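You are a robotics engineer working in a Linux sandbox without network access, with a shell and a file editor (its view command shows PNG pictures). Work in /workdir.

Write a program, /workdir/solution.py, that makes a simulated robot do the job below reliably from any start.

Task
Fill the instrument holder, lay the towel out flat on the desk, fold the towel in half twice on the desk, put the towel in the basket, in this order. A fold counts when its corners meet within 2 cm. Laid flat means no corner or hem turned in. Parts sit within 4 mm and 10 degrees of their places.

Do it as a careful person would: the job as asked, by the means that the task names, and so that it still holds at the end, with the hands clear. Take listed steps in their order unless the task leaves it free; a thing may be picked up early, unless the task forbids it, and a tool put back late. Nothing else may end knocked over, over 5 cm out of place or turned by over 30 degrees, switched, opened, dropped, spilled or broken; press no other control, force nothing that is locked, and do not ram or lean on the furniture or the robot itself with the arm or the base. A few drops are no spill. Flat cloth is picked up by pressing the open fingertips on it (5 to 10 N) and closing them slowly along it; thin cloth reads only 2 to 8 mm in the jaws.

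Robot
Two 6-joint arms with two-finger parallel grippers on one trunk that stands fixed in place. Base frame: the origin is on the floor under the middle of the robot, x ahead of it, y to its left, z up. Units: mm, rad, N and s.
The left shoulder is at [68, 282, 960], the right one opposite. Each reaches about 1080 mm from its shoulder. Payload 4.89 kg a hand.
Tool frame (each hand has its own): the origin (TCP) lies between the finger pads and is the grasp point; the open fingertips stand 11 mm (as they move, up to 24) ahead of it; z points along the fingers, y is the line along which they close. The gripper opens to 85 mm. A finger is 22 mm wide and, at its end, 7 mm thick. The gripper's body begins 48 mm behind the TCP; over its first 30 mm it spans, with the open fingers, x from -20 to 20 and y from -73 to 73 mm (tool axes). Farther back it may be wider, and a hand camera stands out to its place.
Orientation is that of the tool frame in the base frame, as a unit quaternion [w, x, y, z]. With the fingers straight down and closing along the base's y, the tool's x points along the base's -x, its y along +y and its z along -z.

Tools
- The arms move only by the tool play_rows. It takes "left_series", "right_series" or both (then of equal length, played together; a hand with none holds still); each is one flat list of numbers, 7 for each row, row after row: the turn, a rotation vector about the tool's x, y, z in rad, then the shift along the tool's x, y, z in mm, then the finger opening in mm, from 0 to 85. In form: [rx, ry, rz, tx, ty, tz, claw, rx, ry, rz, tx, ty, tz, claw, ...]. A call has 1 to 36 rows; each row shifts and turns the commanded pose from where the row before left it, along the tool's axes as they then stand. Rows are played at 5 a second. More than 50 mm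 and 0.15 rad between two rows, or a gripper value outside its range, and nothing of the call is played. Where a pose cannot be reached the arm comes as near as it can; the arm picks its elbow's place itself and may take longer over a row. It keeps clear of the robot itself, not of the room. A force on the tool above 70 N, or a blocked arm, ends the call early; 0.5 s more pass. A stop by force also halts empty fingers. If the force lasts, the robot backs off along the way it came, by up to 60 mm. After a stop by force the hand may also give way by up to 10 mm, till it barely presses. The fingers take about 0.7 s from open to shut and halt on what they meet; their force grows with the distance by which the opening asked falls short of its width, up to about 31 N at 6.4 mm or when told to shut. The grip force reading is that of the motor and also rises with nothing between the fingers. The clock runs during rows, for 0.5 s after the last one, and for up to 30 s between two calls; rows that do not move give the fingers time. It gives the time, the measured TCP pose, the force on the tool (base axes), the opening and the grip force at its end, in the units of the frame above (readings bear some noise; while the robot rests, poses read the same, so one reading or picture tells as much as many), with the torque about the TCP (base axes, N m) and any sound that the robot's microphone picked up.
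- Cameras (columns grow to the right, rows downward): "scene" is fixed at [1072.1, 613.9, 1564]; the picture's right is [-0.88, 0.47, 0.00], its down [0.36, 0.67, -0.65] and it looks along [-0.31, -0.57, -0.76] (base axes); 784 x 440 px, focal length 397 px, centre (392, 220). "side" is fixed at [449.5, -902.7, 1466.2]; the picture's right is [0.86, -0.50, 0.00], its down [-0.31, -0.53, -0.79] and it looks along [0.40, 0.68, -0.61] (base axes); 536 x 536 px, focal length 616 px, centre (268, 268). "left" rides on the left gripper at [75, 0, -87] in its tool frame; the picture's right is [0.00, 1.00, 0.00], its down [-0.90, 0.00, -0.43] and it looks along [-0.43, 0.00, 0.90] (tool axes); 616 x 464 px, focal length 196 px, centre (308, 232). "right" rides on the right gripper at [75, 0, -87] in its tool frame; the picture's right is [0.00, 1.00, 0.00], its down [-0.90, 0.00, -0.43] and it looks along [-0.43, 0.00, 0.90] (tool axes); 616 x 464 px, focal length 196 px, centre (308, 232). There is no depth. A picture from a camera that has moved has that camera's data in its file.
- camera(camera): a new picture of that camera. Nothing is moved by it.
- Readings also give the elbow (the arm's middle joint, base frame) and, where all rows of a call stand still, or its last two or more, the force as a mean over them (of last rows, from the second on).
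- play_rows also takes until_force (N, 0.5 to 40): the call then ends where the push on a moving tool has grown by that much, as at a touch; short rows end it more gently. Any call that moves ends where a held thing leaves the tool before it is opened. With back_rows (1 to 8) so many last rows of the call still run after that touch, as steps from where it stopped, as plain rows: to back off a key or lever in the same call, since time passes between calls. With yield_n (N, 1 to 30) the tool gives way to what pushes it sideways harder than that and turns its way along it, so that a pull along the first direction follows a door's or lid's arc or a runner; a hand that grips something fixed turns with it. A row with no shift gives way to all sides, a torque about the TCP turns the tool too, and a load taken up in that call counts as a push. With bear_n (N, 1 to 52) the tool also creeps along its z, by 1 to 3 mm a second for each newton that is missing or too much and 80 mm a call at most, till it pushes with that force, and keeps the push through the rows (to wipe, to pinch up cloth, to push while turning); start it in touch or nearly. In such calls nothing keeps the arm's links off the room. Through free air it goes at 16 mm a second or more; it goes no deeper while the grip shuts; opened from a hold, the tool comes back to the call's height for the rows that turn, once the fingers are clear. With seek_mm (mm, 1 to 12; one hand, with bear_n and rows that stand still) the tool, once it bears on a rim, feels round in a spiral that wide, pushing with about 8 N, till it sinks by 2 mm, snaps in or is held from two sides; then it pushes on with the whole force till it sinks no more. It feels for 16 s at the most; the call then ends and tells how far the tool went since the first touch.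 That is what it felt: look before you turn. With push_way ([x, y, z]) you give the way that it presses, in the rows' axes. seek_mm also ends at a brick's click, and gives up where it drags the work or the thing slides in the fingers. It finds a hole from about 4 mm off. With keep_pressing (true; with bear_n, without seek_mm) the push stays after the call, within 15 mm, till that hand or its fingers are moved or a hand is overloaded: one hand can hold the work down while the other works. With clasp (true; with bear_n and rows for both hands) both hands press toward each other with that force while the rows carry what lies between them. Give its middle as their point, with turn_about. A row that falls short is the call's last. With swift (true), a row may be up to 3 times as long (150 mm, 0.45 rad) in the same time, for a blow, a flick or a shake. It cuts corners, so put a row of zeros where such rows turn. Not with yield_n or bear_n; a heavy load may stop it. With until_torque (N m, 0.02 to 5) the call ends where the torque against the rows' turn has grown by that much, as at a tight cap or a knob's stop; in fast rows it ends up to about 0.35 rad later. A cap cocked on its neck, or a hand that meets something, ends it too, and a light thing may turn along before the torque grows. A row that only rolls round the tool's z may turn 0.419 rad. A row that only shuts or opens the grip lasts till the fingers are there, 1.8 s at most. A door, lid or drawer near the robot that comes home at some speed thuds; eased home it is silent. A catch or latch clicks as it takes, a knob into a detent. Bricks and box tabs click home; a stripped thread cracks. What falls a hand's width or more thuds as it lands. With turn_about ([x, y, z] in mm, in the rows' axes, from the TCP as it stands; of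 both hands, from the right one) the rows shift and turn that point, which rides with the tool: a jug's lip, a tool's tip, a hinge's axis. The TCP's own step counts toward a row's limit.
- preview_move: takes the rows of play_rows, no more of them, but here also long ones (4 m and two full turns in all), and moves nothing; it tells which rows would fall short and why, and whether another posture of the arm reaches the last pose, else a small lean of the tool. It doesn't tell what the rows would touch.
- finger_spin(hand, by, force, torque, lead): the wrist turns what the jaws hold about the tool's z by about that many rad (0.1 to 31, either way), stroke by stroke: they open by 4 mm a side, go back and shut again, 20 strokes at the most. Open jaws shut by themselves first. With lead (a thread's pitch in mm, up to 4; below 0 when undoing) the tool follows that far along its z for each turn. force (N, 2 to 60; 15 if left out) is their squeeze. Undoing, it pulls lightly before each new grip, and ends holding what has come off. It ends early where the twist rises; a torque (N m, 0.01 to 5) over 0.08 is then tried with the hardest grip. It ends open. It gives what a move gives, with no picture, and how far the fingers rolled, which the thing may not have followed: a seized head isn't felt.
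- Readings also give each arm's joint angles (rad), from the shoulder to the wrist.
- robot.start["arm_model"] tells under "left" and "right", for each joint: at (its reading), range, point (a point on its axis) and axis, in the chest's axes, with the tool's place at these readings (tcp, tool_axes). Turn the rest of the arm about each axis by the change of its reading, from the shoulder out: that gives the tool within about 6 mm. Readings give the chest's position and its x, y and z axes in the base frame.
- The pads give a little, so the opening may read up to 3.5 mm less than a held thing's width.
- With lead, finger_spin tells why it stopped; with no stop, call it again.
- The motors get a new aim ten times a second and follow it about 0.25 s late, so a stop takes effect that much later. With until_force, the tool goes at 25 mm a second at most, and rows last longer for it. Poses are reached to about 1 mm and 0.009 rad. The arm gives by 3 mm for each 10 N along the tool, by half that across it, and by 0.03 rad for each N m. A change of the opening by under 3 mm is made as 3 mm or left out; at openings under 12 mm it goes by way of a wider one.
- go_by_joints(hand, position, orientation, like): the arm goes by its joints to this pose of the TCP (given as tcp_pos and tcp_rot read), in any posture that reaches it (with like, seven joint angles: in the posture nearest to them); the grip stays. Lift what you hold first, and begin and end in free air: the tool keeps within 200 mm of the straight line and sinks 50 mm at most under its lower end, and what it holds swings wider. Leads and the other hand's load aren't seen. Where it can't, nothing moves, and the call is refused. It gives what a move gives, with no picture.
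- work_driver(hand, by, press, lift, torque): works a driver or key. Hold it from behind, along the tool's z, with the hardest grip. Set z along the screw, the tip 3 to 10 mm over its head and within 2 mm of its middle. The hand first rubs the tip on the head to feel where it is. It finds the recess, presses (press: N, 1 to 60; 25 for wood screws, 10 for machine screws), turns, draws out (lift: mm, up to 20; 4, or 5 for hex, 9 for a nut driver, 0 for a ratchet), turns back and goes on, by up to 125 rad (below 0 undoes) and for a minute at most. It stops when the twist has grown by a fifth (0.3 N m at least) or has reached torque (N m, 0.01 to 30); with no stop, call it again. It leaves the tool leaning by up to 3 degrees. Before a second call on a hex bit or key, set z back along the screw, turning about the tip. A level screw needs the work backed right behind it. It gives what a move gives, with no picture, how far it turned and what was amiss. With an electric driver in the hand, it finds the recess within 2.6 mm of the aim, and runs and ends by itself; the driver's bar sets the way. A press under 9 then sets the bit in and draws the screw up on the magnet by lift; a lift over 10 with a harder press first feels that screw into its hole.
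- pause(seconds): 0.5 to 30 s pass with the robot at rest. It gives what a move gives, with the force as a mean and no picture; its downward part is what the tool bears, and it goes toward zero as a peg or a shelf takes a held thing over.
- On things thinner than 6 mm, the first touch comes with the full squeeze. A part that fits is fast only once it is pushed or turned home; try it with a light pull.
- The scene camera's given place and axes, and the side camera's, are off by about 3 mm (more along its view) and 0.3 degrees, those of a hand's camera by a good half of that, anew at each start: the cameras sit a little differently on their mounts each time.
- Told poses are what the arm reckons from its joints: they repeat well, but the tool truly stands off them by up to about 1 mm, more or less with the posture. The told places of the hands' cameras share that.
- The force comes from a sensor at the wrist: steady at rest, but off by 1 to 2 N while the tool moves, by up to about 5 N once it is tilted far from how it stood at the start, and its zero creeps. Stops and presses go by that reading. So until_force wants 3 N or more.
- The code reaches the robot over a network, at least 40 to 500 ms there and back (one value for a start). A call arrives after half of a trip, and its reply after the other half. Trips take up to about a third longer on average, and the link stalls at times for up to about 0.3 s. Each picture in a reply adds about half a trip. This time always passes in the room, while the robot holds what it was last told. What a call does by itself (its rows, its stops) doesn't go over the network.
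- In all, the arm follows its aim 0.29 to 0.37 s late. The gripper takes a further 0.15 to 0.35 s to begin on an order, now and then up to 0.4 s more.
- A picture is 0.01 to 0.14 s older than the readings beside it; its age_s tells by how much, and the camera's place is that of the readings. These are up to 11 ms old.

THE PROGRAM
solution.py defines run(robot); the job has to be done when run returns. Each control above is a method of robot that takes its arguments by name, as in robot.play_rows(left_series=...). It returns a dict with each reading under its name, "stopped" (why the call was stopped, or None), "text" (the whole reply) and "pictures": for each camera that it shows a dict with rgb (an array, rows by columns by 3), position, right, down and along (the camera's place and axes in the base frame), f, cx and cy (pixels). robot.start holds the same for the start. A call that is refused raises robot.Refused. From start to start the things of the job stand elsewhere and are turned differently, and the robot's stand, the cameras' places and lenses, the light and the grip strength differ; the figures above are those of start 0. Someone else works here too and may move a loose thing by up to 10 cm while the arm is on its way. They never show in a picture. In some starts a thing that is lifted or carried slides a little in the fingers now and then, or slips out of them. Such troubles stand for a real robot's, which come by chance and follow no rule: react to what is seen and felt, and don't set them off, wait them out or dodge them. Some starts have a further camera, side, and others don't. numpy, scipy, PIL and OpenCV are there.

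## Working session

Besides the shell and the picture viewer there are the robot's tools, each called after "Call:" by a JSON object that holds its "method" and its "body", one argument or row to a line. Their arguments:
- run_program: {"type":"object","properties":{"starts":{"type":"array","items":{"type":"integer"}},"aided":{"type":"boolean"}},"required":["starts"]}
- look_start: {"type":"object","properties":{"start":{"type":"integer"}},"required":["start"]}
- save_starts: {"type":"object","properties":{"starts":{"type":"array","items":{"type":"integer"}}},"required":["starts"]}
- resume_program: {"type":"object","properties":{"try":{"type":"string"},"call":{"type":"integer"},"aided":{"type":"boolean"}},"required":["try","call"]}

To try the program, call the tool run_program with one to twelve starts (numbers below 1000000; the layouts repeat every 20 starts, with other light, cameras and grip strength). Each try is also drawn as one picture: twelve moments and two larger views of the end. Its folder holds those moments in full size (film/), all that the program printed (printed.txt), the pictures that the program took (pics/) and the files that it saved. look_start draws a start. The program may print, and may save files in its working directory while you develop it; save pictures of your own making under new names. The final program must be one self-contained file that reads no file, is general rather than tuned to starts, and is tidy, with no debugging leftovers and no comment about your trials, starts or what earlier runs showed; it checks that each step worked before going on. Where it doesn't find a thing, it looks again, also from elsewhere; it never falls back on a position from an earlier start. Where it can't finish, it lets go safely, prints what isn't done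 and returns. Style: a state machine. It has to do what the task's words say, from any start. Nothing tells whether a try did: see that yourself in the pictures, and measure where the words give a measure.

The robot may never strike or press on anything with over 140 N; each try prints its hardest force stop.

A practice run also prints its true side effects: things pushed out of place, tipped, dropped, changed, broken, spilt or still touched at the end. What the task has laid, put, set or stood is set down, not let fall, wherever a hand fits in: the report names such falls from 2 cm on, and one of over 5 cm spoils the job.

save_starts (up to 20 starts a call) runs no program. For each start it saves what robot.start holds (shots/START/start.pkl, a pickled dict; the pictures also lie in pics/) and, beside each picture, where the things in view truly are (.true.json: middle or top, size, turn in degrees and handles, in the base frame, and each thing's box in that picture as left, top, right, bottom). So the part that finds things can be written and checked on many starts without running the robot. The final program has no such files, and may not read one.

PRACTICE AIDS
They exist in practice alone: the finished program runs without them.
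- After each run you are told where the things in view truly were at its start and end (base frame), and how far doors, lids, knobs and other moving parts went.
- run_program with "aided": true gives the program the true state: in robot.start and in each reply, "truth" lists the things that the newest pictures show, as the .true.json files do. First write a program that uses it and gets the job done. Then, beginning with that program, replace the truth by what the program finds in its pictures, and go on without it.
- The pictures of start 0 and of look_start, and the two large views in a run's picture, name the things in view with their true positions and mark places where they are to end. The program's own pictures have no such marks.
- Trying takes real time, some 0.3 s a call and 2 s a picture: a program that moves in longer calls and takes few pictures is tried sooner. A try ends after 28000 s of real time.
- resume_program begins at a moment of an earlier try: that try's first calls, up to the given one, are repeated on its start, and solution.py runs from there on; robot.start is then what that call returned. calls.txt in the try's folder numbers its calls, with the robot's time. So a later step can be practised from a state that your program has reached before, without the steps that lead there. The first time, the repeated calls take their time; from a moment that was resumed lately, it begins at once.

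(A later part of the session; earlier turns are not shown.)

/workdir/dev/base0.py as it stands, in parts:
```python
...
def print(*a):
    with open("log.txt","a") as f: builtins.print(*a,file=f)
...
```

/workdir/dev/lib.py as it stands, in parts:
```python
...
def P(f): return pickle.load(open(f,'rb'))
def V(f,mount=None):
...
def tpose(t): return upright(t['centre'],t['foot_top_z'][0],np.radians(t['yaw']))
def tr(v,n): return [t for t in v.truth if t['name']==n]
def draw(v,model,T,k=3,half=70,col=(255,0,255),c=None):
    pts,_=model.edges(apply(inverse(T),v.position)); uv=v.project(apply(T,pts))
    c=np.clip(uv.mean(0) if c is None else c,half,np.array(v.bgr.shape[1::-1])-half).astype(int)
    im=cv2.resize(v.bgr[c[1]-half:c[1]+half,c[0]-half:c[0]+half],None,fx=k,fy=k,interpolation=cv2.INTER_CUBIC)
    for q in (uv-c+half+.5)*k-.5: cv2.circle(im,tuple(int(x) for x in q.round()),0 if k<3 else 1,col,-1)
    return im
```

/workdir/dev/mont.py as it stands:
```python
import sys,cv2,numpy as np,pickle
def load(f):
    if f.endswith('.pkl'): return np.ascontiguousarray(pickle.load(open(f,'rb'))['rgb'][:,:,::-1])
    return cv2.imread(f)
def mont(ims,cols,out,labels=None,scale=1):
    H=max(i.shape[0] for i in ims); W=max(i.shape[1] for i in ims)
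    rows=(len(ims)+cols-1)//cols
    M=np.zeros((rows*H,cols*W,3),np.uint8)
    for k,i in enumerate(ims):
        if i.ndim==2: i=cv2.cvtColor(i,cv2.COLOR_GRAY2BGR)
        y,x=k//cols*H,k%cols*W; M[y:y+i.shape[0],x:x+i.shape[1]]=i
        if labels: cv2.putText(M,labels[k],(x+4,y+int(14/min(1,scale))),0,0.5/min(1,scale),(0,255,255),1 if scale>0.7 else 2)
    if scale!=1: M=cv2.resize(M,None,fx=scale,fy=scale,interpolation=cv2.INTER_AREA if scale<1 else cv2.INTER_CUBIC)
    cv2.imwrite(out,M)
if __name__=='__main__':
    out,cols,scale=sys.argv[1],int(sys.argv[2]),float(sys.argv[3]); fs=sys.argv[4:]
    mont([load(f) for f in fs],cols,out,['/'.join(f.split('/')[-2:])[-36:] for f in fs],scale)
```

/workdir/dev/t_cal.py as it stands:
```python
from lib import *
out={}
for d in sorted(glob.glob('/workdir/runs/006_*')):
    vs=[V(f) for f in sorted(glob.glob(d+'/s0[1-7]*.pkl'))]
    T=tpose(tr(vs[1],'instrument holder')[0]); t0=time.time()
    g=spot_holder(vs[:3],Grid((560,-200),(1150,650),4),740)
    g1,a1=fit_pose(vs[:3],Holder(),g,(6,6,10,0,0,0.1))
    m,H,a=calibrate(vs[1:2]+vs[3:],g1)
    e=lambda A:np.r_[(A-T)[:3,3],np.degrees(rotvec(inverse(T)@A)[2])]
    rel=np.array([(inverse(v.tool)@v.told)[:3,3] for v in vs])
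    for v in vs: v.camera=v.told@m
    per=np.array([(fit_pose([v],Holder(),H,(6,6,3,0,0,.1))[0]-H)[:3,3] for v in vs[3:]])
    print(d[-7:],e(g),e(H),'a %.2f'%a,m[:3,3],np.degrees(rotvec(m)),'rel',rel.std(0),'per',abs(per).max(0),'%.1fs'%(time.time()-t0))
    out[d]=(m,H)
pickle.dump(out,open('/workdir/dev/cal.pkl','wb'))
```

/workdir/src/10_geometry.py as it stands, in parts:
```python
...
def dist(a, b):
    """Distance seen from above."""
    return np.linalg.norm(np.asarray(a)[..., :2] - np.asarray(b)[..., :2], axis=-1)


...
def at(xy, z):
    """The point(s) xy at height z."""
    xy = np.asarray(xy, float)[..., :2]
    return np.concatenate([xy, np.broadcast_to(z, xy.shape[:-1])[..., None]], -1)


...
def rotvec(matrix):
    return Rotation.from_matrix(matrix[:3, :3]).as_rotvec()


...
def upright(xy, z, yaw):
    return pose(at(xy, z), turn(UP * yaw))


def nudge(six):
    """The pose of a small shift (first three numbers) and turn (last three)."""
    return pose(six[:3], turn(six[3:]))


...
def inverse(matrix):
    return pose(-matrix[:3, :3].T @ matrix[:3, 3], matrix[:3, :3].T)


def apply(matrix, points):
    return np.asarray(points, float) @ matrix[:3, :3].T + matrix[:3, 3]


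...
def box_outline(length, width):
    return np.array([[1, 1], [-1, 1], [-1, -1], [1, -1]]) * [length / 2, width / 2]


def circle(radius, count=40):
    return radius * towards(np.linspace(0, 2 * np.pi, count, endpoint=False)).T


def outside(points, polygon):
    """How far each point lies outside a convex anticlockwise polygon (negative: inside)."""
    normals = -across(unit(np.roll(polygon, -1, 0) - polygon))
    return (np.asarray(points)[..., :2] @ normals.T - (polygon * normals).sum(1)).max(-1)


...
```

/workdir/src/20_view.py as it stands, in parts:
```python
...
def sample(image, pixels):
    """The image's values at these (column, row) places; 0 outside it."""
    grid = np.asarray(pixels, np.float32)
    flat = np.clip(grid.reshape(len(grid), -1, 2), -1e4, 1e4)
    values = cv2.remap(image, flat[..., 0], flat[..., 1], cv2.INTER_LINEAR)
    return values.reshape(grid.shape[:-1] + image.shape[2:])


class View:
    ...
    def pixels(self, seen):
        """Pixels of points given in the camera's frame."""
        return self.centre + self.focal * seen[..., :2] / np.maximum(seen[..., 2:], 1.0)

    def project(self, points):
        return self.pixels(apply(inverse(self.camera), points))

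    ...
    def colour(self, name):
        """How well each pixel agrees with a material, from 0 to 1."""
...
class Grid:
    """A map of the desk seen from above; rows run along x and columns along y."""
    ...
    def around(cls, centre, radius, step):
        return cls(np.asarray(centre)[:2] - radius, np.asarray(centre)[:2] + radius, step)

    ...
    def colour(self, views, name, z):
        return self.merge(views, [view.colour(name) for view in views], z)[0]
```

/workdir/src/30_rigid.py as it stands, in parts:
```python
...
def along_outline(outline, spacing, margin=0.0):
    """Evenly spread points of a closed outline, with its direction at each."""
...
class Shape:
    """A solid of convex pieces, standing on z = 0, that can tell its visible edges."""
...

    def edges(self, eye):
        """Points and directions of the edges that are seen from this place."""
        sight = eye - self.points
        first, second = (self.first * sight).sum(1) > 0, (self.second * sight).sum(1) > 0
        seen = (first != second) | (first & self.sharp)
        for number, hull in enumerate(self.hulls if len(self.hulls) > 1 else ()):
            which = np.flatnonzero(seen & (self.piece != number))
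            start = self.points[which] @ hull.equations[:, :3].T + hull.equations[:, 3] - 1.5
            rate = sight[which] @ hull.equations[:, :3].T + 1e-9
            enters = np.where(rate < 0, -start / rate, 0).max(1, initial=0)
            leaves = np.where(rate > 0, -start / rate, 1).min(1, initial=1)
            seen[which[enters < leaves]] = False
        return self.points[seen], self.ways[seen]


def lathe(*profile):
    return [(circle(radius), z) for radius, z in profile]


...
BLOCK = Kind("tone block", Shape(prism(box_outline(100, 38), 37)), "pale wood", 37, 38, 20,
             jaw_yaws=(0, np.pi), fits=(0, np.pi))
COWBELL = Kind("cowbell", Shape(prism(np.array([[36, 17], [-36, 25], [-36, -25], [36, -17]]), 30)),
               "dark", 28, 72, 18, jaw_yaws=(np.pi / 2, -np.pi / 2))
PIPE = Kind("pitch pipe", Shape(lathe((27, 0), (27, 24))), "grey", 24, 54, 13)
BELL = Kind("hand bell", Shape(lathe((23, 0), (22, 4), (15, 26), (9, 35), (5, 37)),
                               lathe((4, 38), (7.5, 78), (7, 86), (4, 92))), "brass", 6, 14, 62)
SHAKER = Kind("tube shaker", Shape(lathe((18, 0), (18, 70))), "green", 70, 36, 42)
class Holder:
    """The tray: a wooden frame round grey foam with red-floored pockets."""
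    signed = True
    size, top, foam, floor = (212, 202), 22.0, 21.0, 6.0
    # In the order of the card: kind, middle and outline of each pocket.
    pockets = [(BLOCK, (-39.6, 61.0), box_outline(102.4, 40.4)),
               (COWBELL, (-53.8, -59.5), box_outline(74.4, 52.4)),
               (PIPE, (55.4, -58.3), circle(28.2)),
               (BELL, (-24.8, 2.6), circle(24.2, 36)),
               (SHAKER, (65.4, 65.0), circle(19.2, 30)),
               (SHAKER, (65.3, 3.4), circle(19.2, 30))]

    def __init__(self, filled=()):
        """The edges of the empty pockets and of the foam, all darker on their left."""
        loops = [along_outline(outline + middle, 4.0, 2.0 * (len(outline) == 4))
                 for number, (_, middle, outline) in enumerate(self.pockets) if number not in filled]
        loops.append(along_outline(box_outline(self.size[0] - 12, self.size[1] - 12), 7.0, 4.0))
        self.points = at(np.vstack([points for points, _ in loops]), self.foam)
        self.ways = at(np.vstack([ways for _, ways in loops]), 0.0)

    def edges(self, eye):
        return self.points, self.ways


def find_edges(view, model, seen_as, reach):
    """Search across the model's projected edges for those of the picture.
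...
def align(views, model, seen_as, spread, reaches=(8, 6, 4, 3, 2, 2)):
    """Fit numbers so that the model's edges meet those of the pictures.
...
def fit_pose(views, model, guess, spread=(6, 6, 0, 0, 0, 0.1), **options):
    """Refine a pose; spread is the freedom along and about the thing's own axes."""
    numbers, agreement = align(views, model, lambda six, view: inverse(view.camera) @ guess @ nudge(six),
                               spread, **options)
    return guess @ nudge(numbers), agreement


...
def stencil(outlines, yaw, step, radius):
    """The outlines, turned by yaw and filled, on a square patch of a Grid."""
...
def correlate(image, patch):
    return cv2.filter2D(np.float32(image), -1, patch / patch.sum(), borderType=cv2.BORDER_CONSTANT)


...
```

View /workdir/v/a.png

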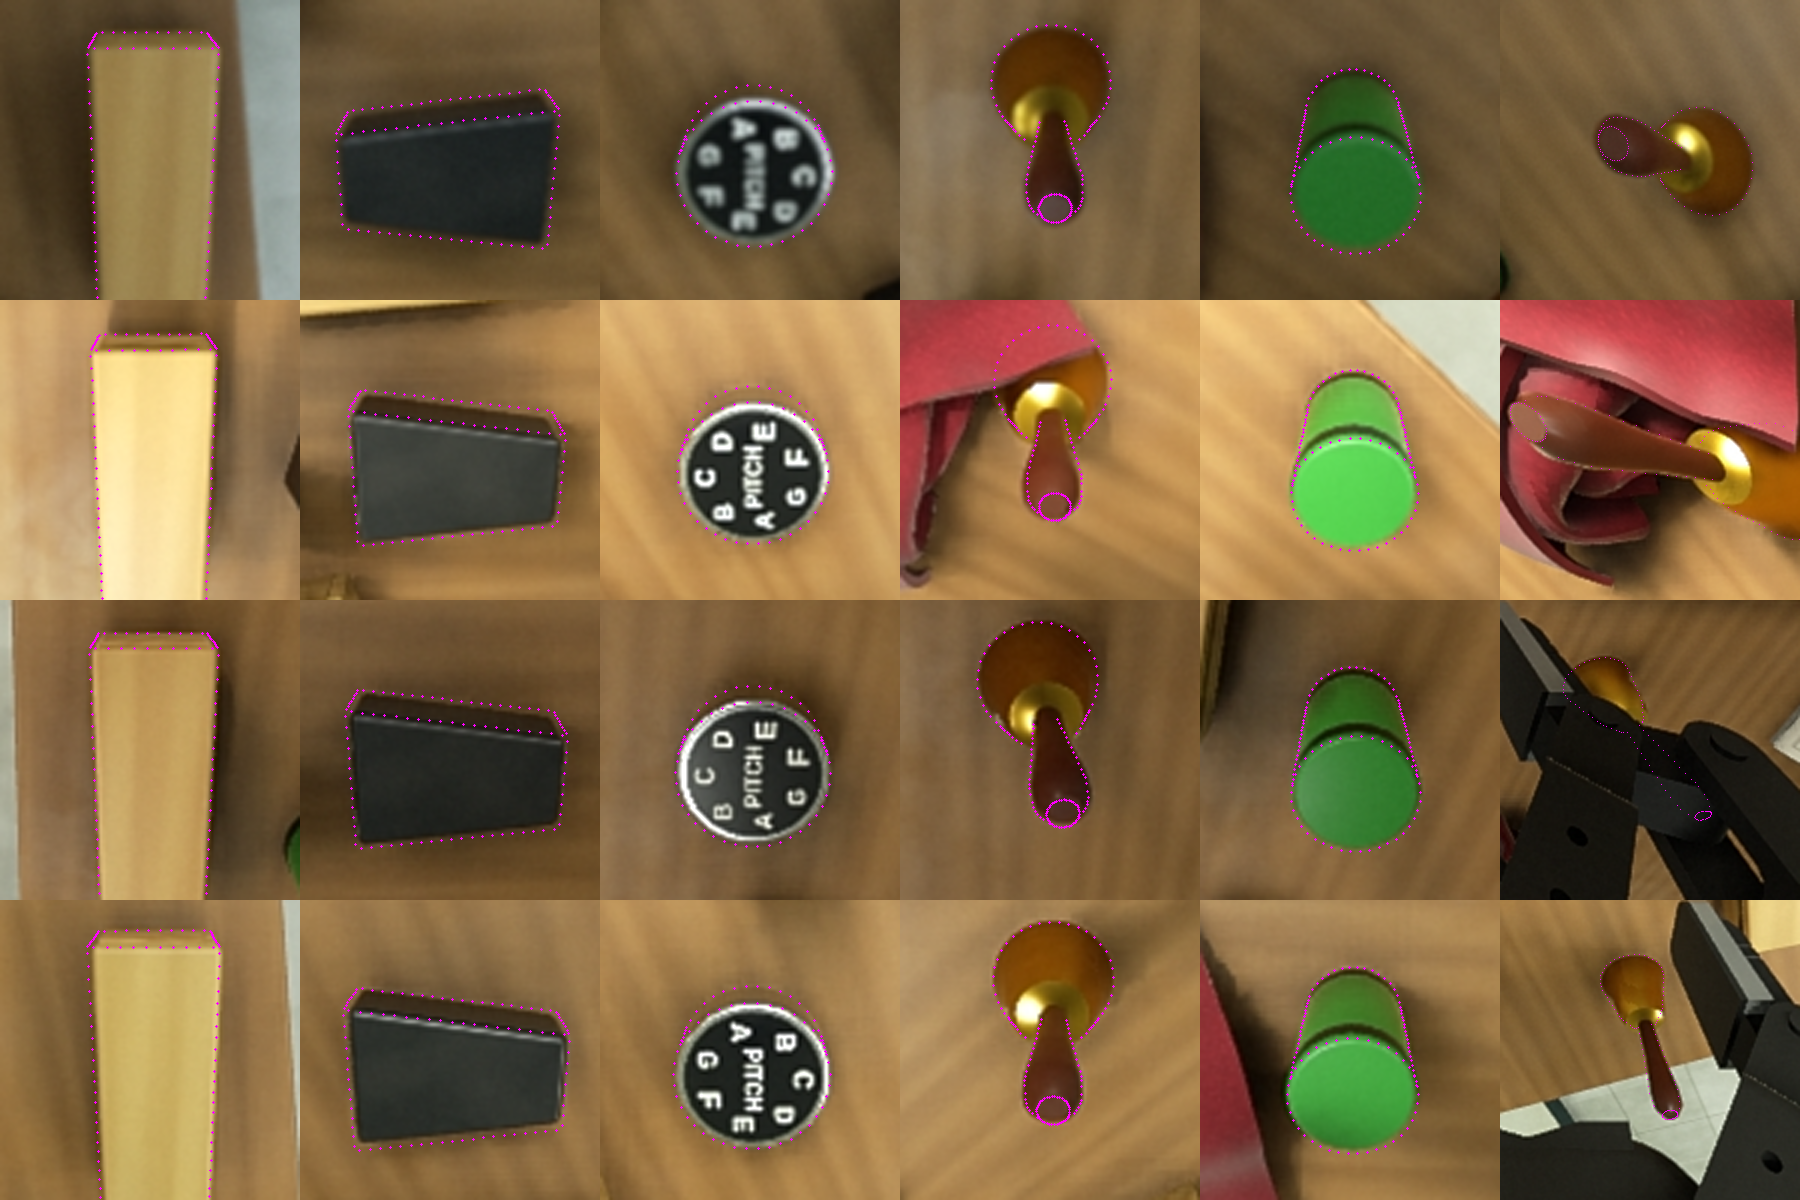

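```bash
cd /workdir && python3 - <<'EOF'
import re
s=open('src/30_rigid.py').read()
a=s.index('    size, top, foam, floor'); b=s.index('    def edges(self, eye):\n        return self.points, self.ways')
s=s[:a]+'''    size, top, foam, floor = (212, 202), 22.0, 20.0, 6.0
    # In the order of the card: kind, middle and outline of each pocket.
    pockets = [(BLOCK, (-39.8, 61.6), box_outline(102.4, 40.7)),
               (COWBELL, (-53.8, -58.6), box_outline(74.6, 52.7)),
               (PIPE, (55.6, -57.6), circle(28.4)),
               (BELL, (-24.9, 3.1), circle(24.4, 36)),
               (SHAKER, (65.5, 65.6), circle(19.4, 30)),
               (SHAKER, (65.5, 4.0), circle(19.4, 30))]

    def __init__(self, filled=()):
        """The edges of the empty pockets and of the frame, all darker on their left."""
        loops = [along_outline(at(outline + middle, self.foam), 4.0, 2.0 * (len(outline) == 4))
                 for number, (_, middle, outline) in enumerate(self.pockets) if number not in filled]
        loops.append(along_outline(at(box_outline(199, 189), self.top), 7.0, 4.0))
        self.points, self.ways = (np.vstack(rows) for rows in zip(*loops))

    @classmethod
    def seat(cls, holder, number):
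        """The pose of a part that sits in this pocket."""
        return holder @ upright(cls.pockets[number][1], cls.floor, 0.0)

'''+s[b:]
s+='''

def peaks(score, grid, count, apart):
    """The cells of the highest scores that lie this far apart."""
    score = score.copy()
    for _ in range(count):
        cell = np.unravel_index(score.argmax(), score.shape)
        yield cell, score[cell]
        score[dist(grid.xy, grid.xy[cell]) < apart] = -np.inf


def spot_kind(views, grid, desk_z, kind, holder, count=3):
    """Likely poses of such a part standing on the desk, as (score, pose), the best first."""
    own = grid.colour(views, kind.colour, desk_z + kind.level)
    wood = grid.colour(views, "desk", desk_z + kind.level)
    wider = kind.outline + 16 * np.sign(kind.outline) if kind.jaw_yaws else kind.outline * 1.7
    yaws = np.radians(np.arange(0, 180, 6)) if kind.jaw_yaws else [0.0]
    scores = []
    for yaw in yaws:
        body, halo = (stencil([outline], yaw, grid.step, 80) for outline in (kind.outline, wider))
        scores.append(correlate(own, body) + correlate(0.3 * (wood - 1) - 0.5 * own, halo - body))
    best = np.max(scores, 0)
    best[outside(grid.xy, footprint(holder, box_outline(*Holder.size))) < 10] = -1
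    found = []
    for cell, score in peaks(best, grid, count, 32):
        if score > 0.15:
            yaw = yaws[np.argmax([layer[cell] for layer in scores])]
            ends = (0, np.pi) if kind is COWBELL else (0,)
            spread = (4, 4, 0, 0, 0, 0.1 if kind.jaw_yaws else 0)
            fits = [fit_pose(views, kind.shape, upright(grid.xy[cell], desk_z, yaw + end), spread,
                             reaches=(5, 4, 3, 2, 2)) for end in ends]
            place, agreement = max(fits, key=lambda fit: fit[1])
            found.append((0.7 * agreement + 0.3 * score, place))
    return sorted(found, key=lambda item: -item[0])


def spot_parts(views, grid, desk_z, kinds, holder):
    """The listed parts that are seen on the desk, as (kind, pose)."""
    options = [(score, kind, place) for kind in dict.fromkeys(kinds)
               for score, place in spot_kind(views, grid, desk_z, kind, holder)]
    wanted, parts = list(kinds), []
    for score, kind, place in sorted(options, key=lambda option: -option[0]):
        taken = any(dist(place[:3, 3], other[:3, 3]) < 30 for _, other in parts)
        if score > 0.5 and kind in wanted and not taken:
            wanted.remove(kind)
            parts.append((kind, place))
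    return parts
'''
open('src/30_rigid.py','w').write(s)
s=open('src/10_geometry.py').read()
s=s.replace('''def outside(points''','''def footprint(place, outline):
    return apply(place, at(outline, 0.0))[:, :2]


def hull_of(points):
    """The anticlockwise convex outline of the points, seen from above."""
    points = np.asarray(points)[:, :2]
    return points[ConvexHull(points).vertices]


def outside(points''')
open('src/10_geometry.py','w').write(s)
EOF
cd dev; python3 t_cal.py | cut -c1-100; grep play ../runs/006_start0/log.txt | cut -c1-110 | head -8; cat > t_parts.py <<'EOF'
from lib import *
cal=P('cal.pkl'); G=Grid((560,-220),(1120,640),3)
from collections import defaultdict
S=defaultdict(list)
for d in sorted(cal):
    m,H=cal[d]; fs=sorted(glob.glob(d+'/s*.pkl')); vs=[V(f,m) for f in fs[:3]]
    for f,k in zip(fs[7:12],(BLOCK,COWBELL,PIPE,BELL,SHAKER)):
      for mode in (0,1):
        v=V(f,m); T=[tpose(t) for u in vs+[v] for t in tr(u,k.name)]
        r=spot_kind(vs,G,H[2,3],k,H) if mode==0 else spot_kind([v],Grid.around(v.tool[:3,3],60,2),H[2,3],k,H,1)
        n=0
        for s,p in r:
            t=min(T,key=lambda t:dist(t[:3,3],p[:3,3])); e=dist(t[:3,3],p[:3,3]); a=np.degrees(rotvec(inverse(t)@p)[2]) if k.jaw_yaws else 0
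            if k is BLOCK: a=(a+90)%180-90
            if e<15: S[k.name,mode].append((s,e,abs(a))); n+=1
            else: S[k.name,'false'].append((s,0,0))
        if n<(2 if k is SHAKER and mode==0 else 1): print('miss',d,k.name,mode)
for k,v in S.items(): print(k,len(v),np.min(v,0),np.median(v,0),np.max(v,0))
EOF
time python3 t_parts.py
```

```text
_start0 [-2.  3.  0. -1.] [-0.96 -0.27  2.96  0.11] a 0.99 [-2.91  1.24  0.29] [-0.11 -0.08  0.12] r
_start1 [-3.  1.  0.  1.] [ 0.23 -0.52 -1.94 -0.11] a 1.00 [-1.66 -1.78 -0.72] [-0.16  0.04 -0.07] r
start11 [-4.  1.  0.  1.] [0.05 0.43 0.68 0.13] a 1.00 [-2.39 -0.22  1.  ] [-0.11  0.21 -0.1 ] rel [
start13 [ 1. -1.  0. -0.] [-0.75  0.33  4.51 -0.28] a 1.00 [ 1.17 -0.61  0.23] [-0.17  0.06 -0.08] r
start14 [-4.  1.  0.  1.] [-0.27 -0.35 -1.56  0.3 ] a 1.00 [ 0.01 -0.42  5.1 ] [-0.34 -0.05 -0.02] r
start17 [-2.  0.  0.  2.] [-0.05 -0.81 -3.1  -0.  ] a 1.00 [-0.58 -1.56  3.32] [-0.19  0.06 -0.06] r
start19 [0. 2. 0. 0.] [ 0.16  0.01 -0.47  0.35] a 0.99 [-0.79 -0.16 -0.04] [ 0.1  -0.14 -0.13] rel [
_start2 [-6. -1.  0.  1.] [-0.57  0.01 -0.31  0.02] a 1.00 [-0.18  0.49  1.23] [-0.2   0.07  0.17] r
_start3 [-5. -3.  0. -1.] [-1.16 -0.1   0.21 -0.3 ] a 1.00 [0.13 0.31 0.75] [-0.2   0.05 -0.2 ] rel 
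_start5 [-3.  2.  0.  0.] [-1.14 -0.87  1.74 -0.02] a 1.00 [-0.1   0.57 -0.11] [-0.39 -0.23  0.08] r
_start8 [-2.  1.  0.  1.] [ 0.32  1.03 -0.    0.28] a 1.00 [-0.37 -0.72 -0.01] [-0.21  0.06  0.08] r
_start9 [-1. -3.  0.  0.] [0.47 0.58 0.75 0.06] a 1.00 [ 3.   -0.59 -1.03] [-0.1  -0.01 -0.06] rel [
play right 6 rt 1.6 clock 1.9 want [ 550. -500. 1000.] got [ 549.3 -501.1 1000.4] F [0.2, 0.4, -0.2] w 85.1 0.
play left 6 rt 1.5 clock 3.9 want [ 800.  420. 1000.] got [ 800.5  419.4 1000.7] F [-0.1, 0.2, -0.1] w 85.1 0.
play left 7 rt 1.8 clock 6.3 want [ 800.  200. 1000.] got [799.  200.2 999.6] F [0.2, -0.2, -0.1] w 85.1 0.0 N
play left 7 rt 1.8 clock 8.7 want [ 800.  -20. 1000.] got [ 799.4  -20.3 1000.4] F [0.5, 0.5, 0.2] w 85.1 0.1 
play left 8 rt 2.5 clock 12.1 want [950. 225. 900.] got [950.8 223.8 900.1] F [0.1, -0.6, -0.4] w 85.1 0.0 Non
play left 2 rt 2.6 clock 14.2 want [950. 225. 900.] got [950.7 225.4 900. ] F [0.2, -0.4, -0.4] w 85.1 0.1 Non
play left 2 rt 0.9 clock 15.6 want [930. 265. 900.] got [929.6 265.2 899.8] F [0.6, -0.5, -0.2] w 85.1 0.0 Non
play left 12 rt 2.7 clock 18.7 want [930. 265. 880.] got [930.5 265.3 879.7] F [0.4, -0.4, 0.1] w 85.1 0.1 Non
('tone block', 0) 12 [0.7  0.51 0.02] [0.78 1.13 0.31] [0.84 1.6  0.98]
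('tone block', 'false') 24 [0.34 0.   0.  ] [0.46 0.   0.  ] [0.59 0.   0.  ]
('tone block', 1) 12 [0.68 0.25 0.02] [0.88 0.75 0.31] [0.95 1.37 0.8 ]
('cowbell', 0) 12 [0.59 0.41 0.03] [0.71 1.36 0.9 ] [0.82 2.68 2.29]
('cowbell', 'false') 24 [0.34 0.   0.  ] [0.5 0.  0. ] [0.58 0.   0.  ]
('cowbell', 1) 12 [0.52 0.77 0.22] [0.68 1.71 0.96] [  0.73   2.74 167.39]
('pitch pipe', 0) 12 [0.75 0.23 0.  ] [0.84 0.9  0.  ] [0.89 3.06 0.  ]
('pitch pipe', 'false') 24 [0.29 0.   0.  ] [0.45 0.   0.  ] [0.57 0.   0.  ]
('pitch pipe', 1) 12 [0.75 0.27 0.  ] [0.84 0.72 0.  ] [0.9  1.23 0.  ]
('hand bell', 0) 12 [0.74 0.34 0.  ] [0.83 1.07 0.  ] [0.9  1.87 0.  ]
('hand bell', 1) 12 [0.6  0.19 0.  ] [0.86 0.78 0.  ] [0.89 1.92 0.  ]
('tube shaker', 0) 24 [0.71 0.13 0.  ] [0.76 0.85 0.  ] [0.83 2.28 0.  ]
('tube shaker', 'false') 12 [0.21 0.   0.  ] [0.4 0.  0. ] [0.47 0.   0.  ]
('tube shaker', 1) 12 [0.77 0.44 0.  ] [0.86 1.19 0.  ] [0.92 1.84 0.  ]
real	0m12.525s
user	0m12.608s
sys	0m0.096s
```

```bash
cd /workdir/dev && python3 - <<'EOF'
from lib import *
cal={}
for d in sorted(glob.glob('/workdir/runs/006_*')):
    vs=[V(f) for f in sorted(glob.glob(d+'/s0[2,4-7]*.pkl'))]; g=tpose(tr(vs[0],'instrument holder')[0])
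    n,a=align(vs,Holder(),lambda n,v: inverse(v.told@nudge(n[:6]))@g@nudge(n[6:]),[2,2,3]+[.005]*3+[6,6,.3,0,0,.1])
    cal[d]=nudge(n[:6]),g@nudge(n[6:])
pickle.dump(cal,open('cal.pkl','wb'))
D={d:[V(f,cal[d][0]) for f in sorted(glob.glob(d+'/s*.pkl'))[:12]] for d in list(cal)[:7]}
def test(name,sh,crease=False):
    if not crease: sh.sharp[:]=False
    E=[];A=[]
    for d,vs in D.items():
        T=[tpose(t) for u in vs for t in tr(u,name)][0]
        u=[v for v in vs if np.linalg.norm(v.position-T[:3,3])<330]
        if len(u)<2: continue
        p,a=fit_pose(u,sh,T,reaches=(3,2)); A.append(a)
        for v in u:
            S=inverse(v.camera)@p; pt,nr,px,w=find_edges(v,sh,S,2.5)
            if len(w): E+=list((((v.pixels(apply(S,pt))-px)*nr).sum(1))[w>.9])
    return np.mean(np.minimum(np.abs(E),1.5)),np.mean(A)
def cow(x):
    L,w,n,h,b,h2=x
    o=np.array([[L,n],[-L,w],[-L,-w],[L,-n]]); i=o-np.sign(o)*b
    H=np.array([h2,h,h,h2])
    return Shape([(i,0.),(o,b),(o,H-b),(i,H)])
x=np.array([36,25,17,30,1.2,30.]); best=test('cowbell',cow(x)); print(best)
for st in (1,.5,.3):
    for i in range(6):
        for sg in (1,-1):
            while 1:
                y=x.copy(); y[i]+=sg*st
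                if y[4]<0.1: break
                r=test('cowbell',cow(y))
                if r[0]<best[0]: x,best=y,r
                else: break
    print(x,best)
for b in (0.1,0.5,1,1.5):
    o=box_outline(100,38); i=o-np.sign(o)*b
    print(b,'block',test('tone block',Shape([(i,0.),(o,b),(o,37-b),(i,37.)])),'shaker',test('tube shaker',Shape(lathe((18-b,0),(18,b),(18,70-b),(18-b,70)))),'pipe',test('pitch pipe',Shape(lathe((27-b,0),(27,b),(27,24-b),(27-b,24)))))
print(test('hand bell',BELL.shape))
EOF
```

```text
(np.float64(0.8858417478211538), np.float64(0.5932698441804671))
[39.  24.  15.  29.   0.2 28. ] (np.float64(0.5428896013281963), np.float64(0.6445129248293711))
[37.5 24.5 15.  29.   0.2 28. ] (np.float64(0.4746886203432807), np.float64(0.7349664309874812))
[37.8 24.2 15.3 29.   0.2 27.7] (np.float64(0.4633389380669141), np.float64(0.7372932280186898))
0.1 block (np.float64(0.749224964104366), np.float64(0.6969339731574663)) shaker (np.float64(0.707120110241548), np.float64(0.7815766507295029)) pipe (np.float64(0.7049090178902826), np.float64(0.67853314182385))
0.5 block (np.float64(0.7208242584527167), np.float64(0.7267880184623051)) shaker (np.float64(0.6801886634957129), np.float64(0.8002913727202314)) pipe (np.float64(0.6839120814209143), np.float64(0.7095650078922869))
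1 block (np.float64(0.6749918282961238), np.float64(0.7675125213301134)) shaker (np.float64(0.658890364484985), np.float64(0.844152350954122)) pipe (np.float64(0.6650872194791053), np.float64(0.7450524953750969))
1.5 block (np.float64(0.5976955634934449), np.float64(0.818032525638319)) shaker (np.float64(0.6008720949584733), np.float64(0.8876606158156296)) pipe (np.float64(0.657838674880649), np.float64(0.7603052741223442))
(np.float64(0.5798837793453093), np.float64(0.8397216547652988))
```

```bash
cd /workdir/dev && python3 - <<'EOF'
from lib import *
cal=P('cal.pkl'); ims=[]
for d in ['/workdir/runs/006_start11','/workdir/runs/006_start17']:
    vs=[V(f,cal[d][0]) for f in sorted(glob.glob(d+'/s*.pkl'))[:12]]
    for k,n in ((COWBELL,3),(BLOCK,1)):
        T=[tpose(t) for u in vs for t in tr(u,k.name)][0]
        u=sorted([v for v in vs if sample(v.free,v.project(apply(T,k.shape.corners))).min()>.5],key=lambda v:np.linalg.norm(v.position-T[:3,3]))[:n]
        ims+=[draw(v,k.shape,T,k=4,half=52) for v in u]
mont(ims,4,'../v/a.png')
EOF
```

```text
(no output)
```

View /workdir/v/a.png

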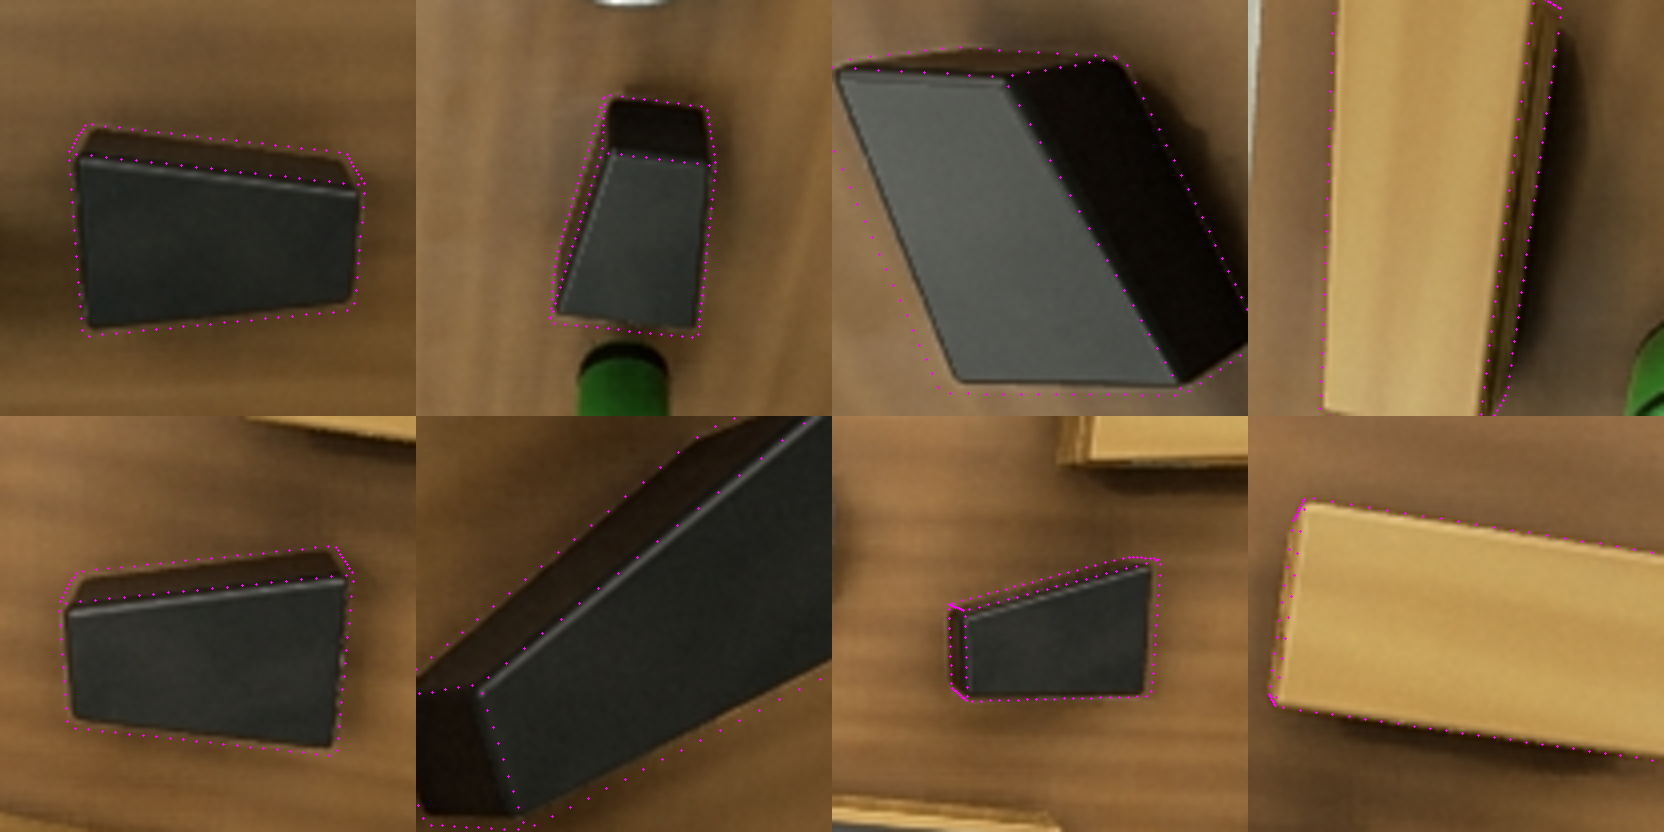

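```bash
cd /workdir && ls && wc -l src/* dev/*.py
```

```text
dev
pics
runs
shots
solution.py
src
start0
v
   22 src/00_head.py
  185 src/10_geometry.py
  115 src/20_view.py
  263 src/30_rigid.py
   82 dev/base0.py
   12 dev/geo.py
   23 dev/lib.py
   17 dev/mont.py
   15 dev/t_cal.py
   18 dev/t_parts.py
  752 total
```

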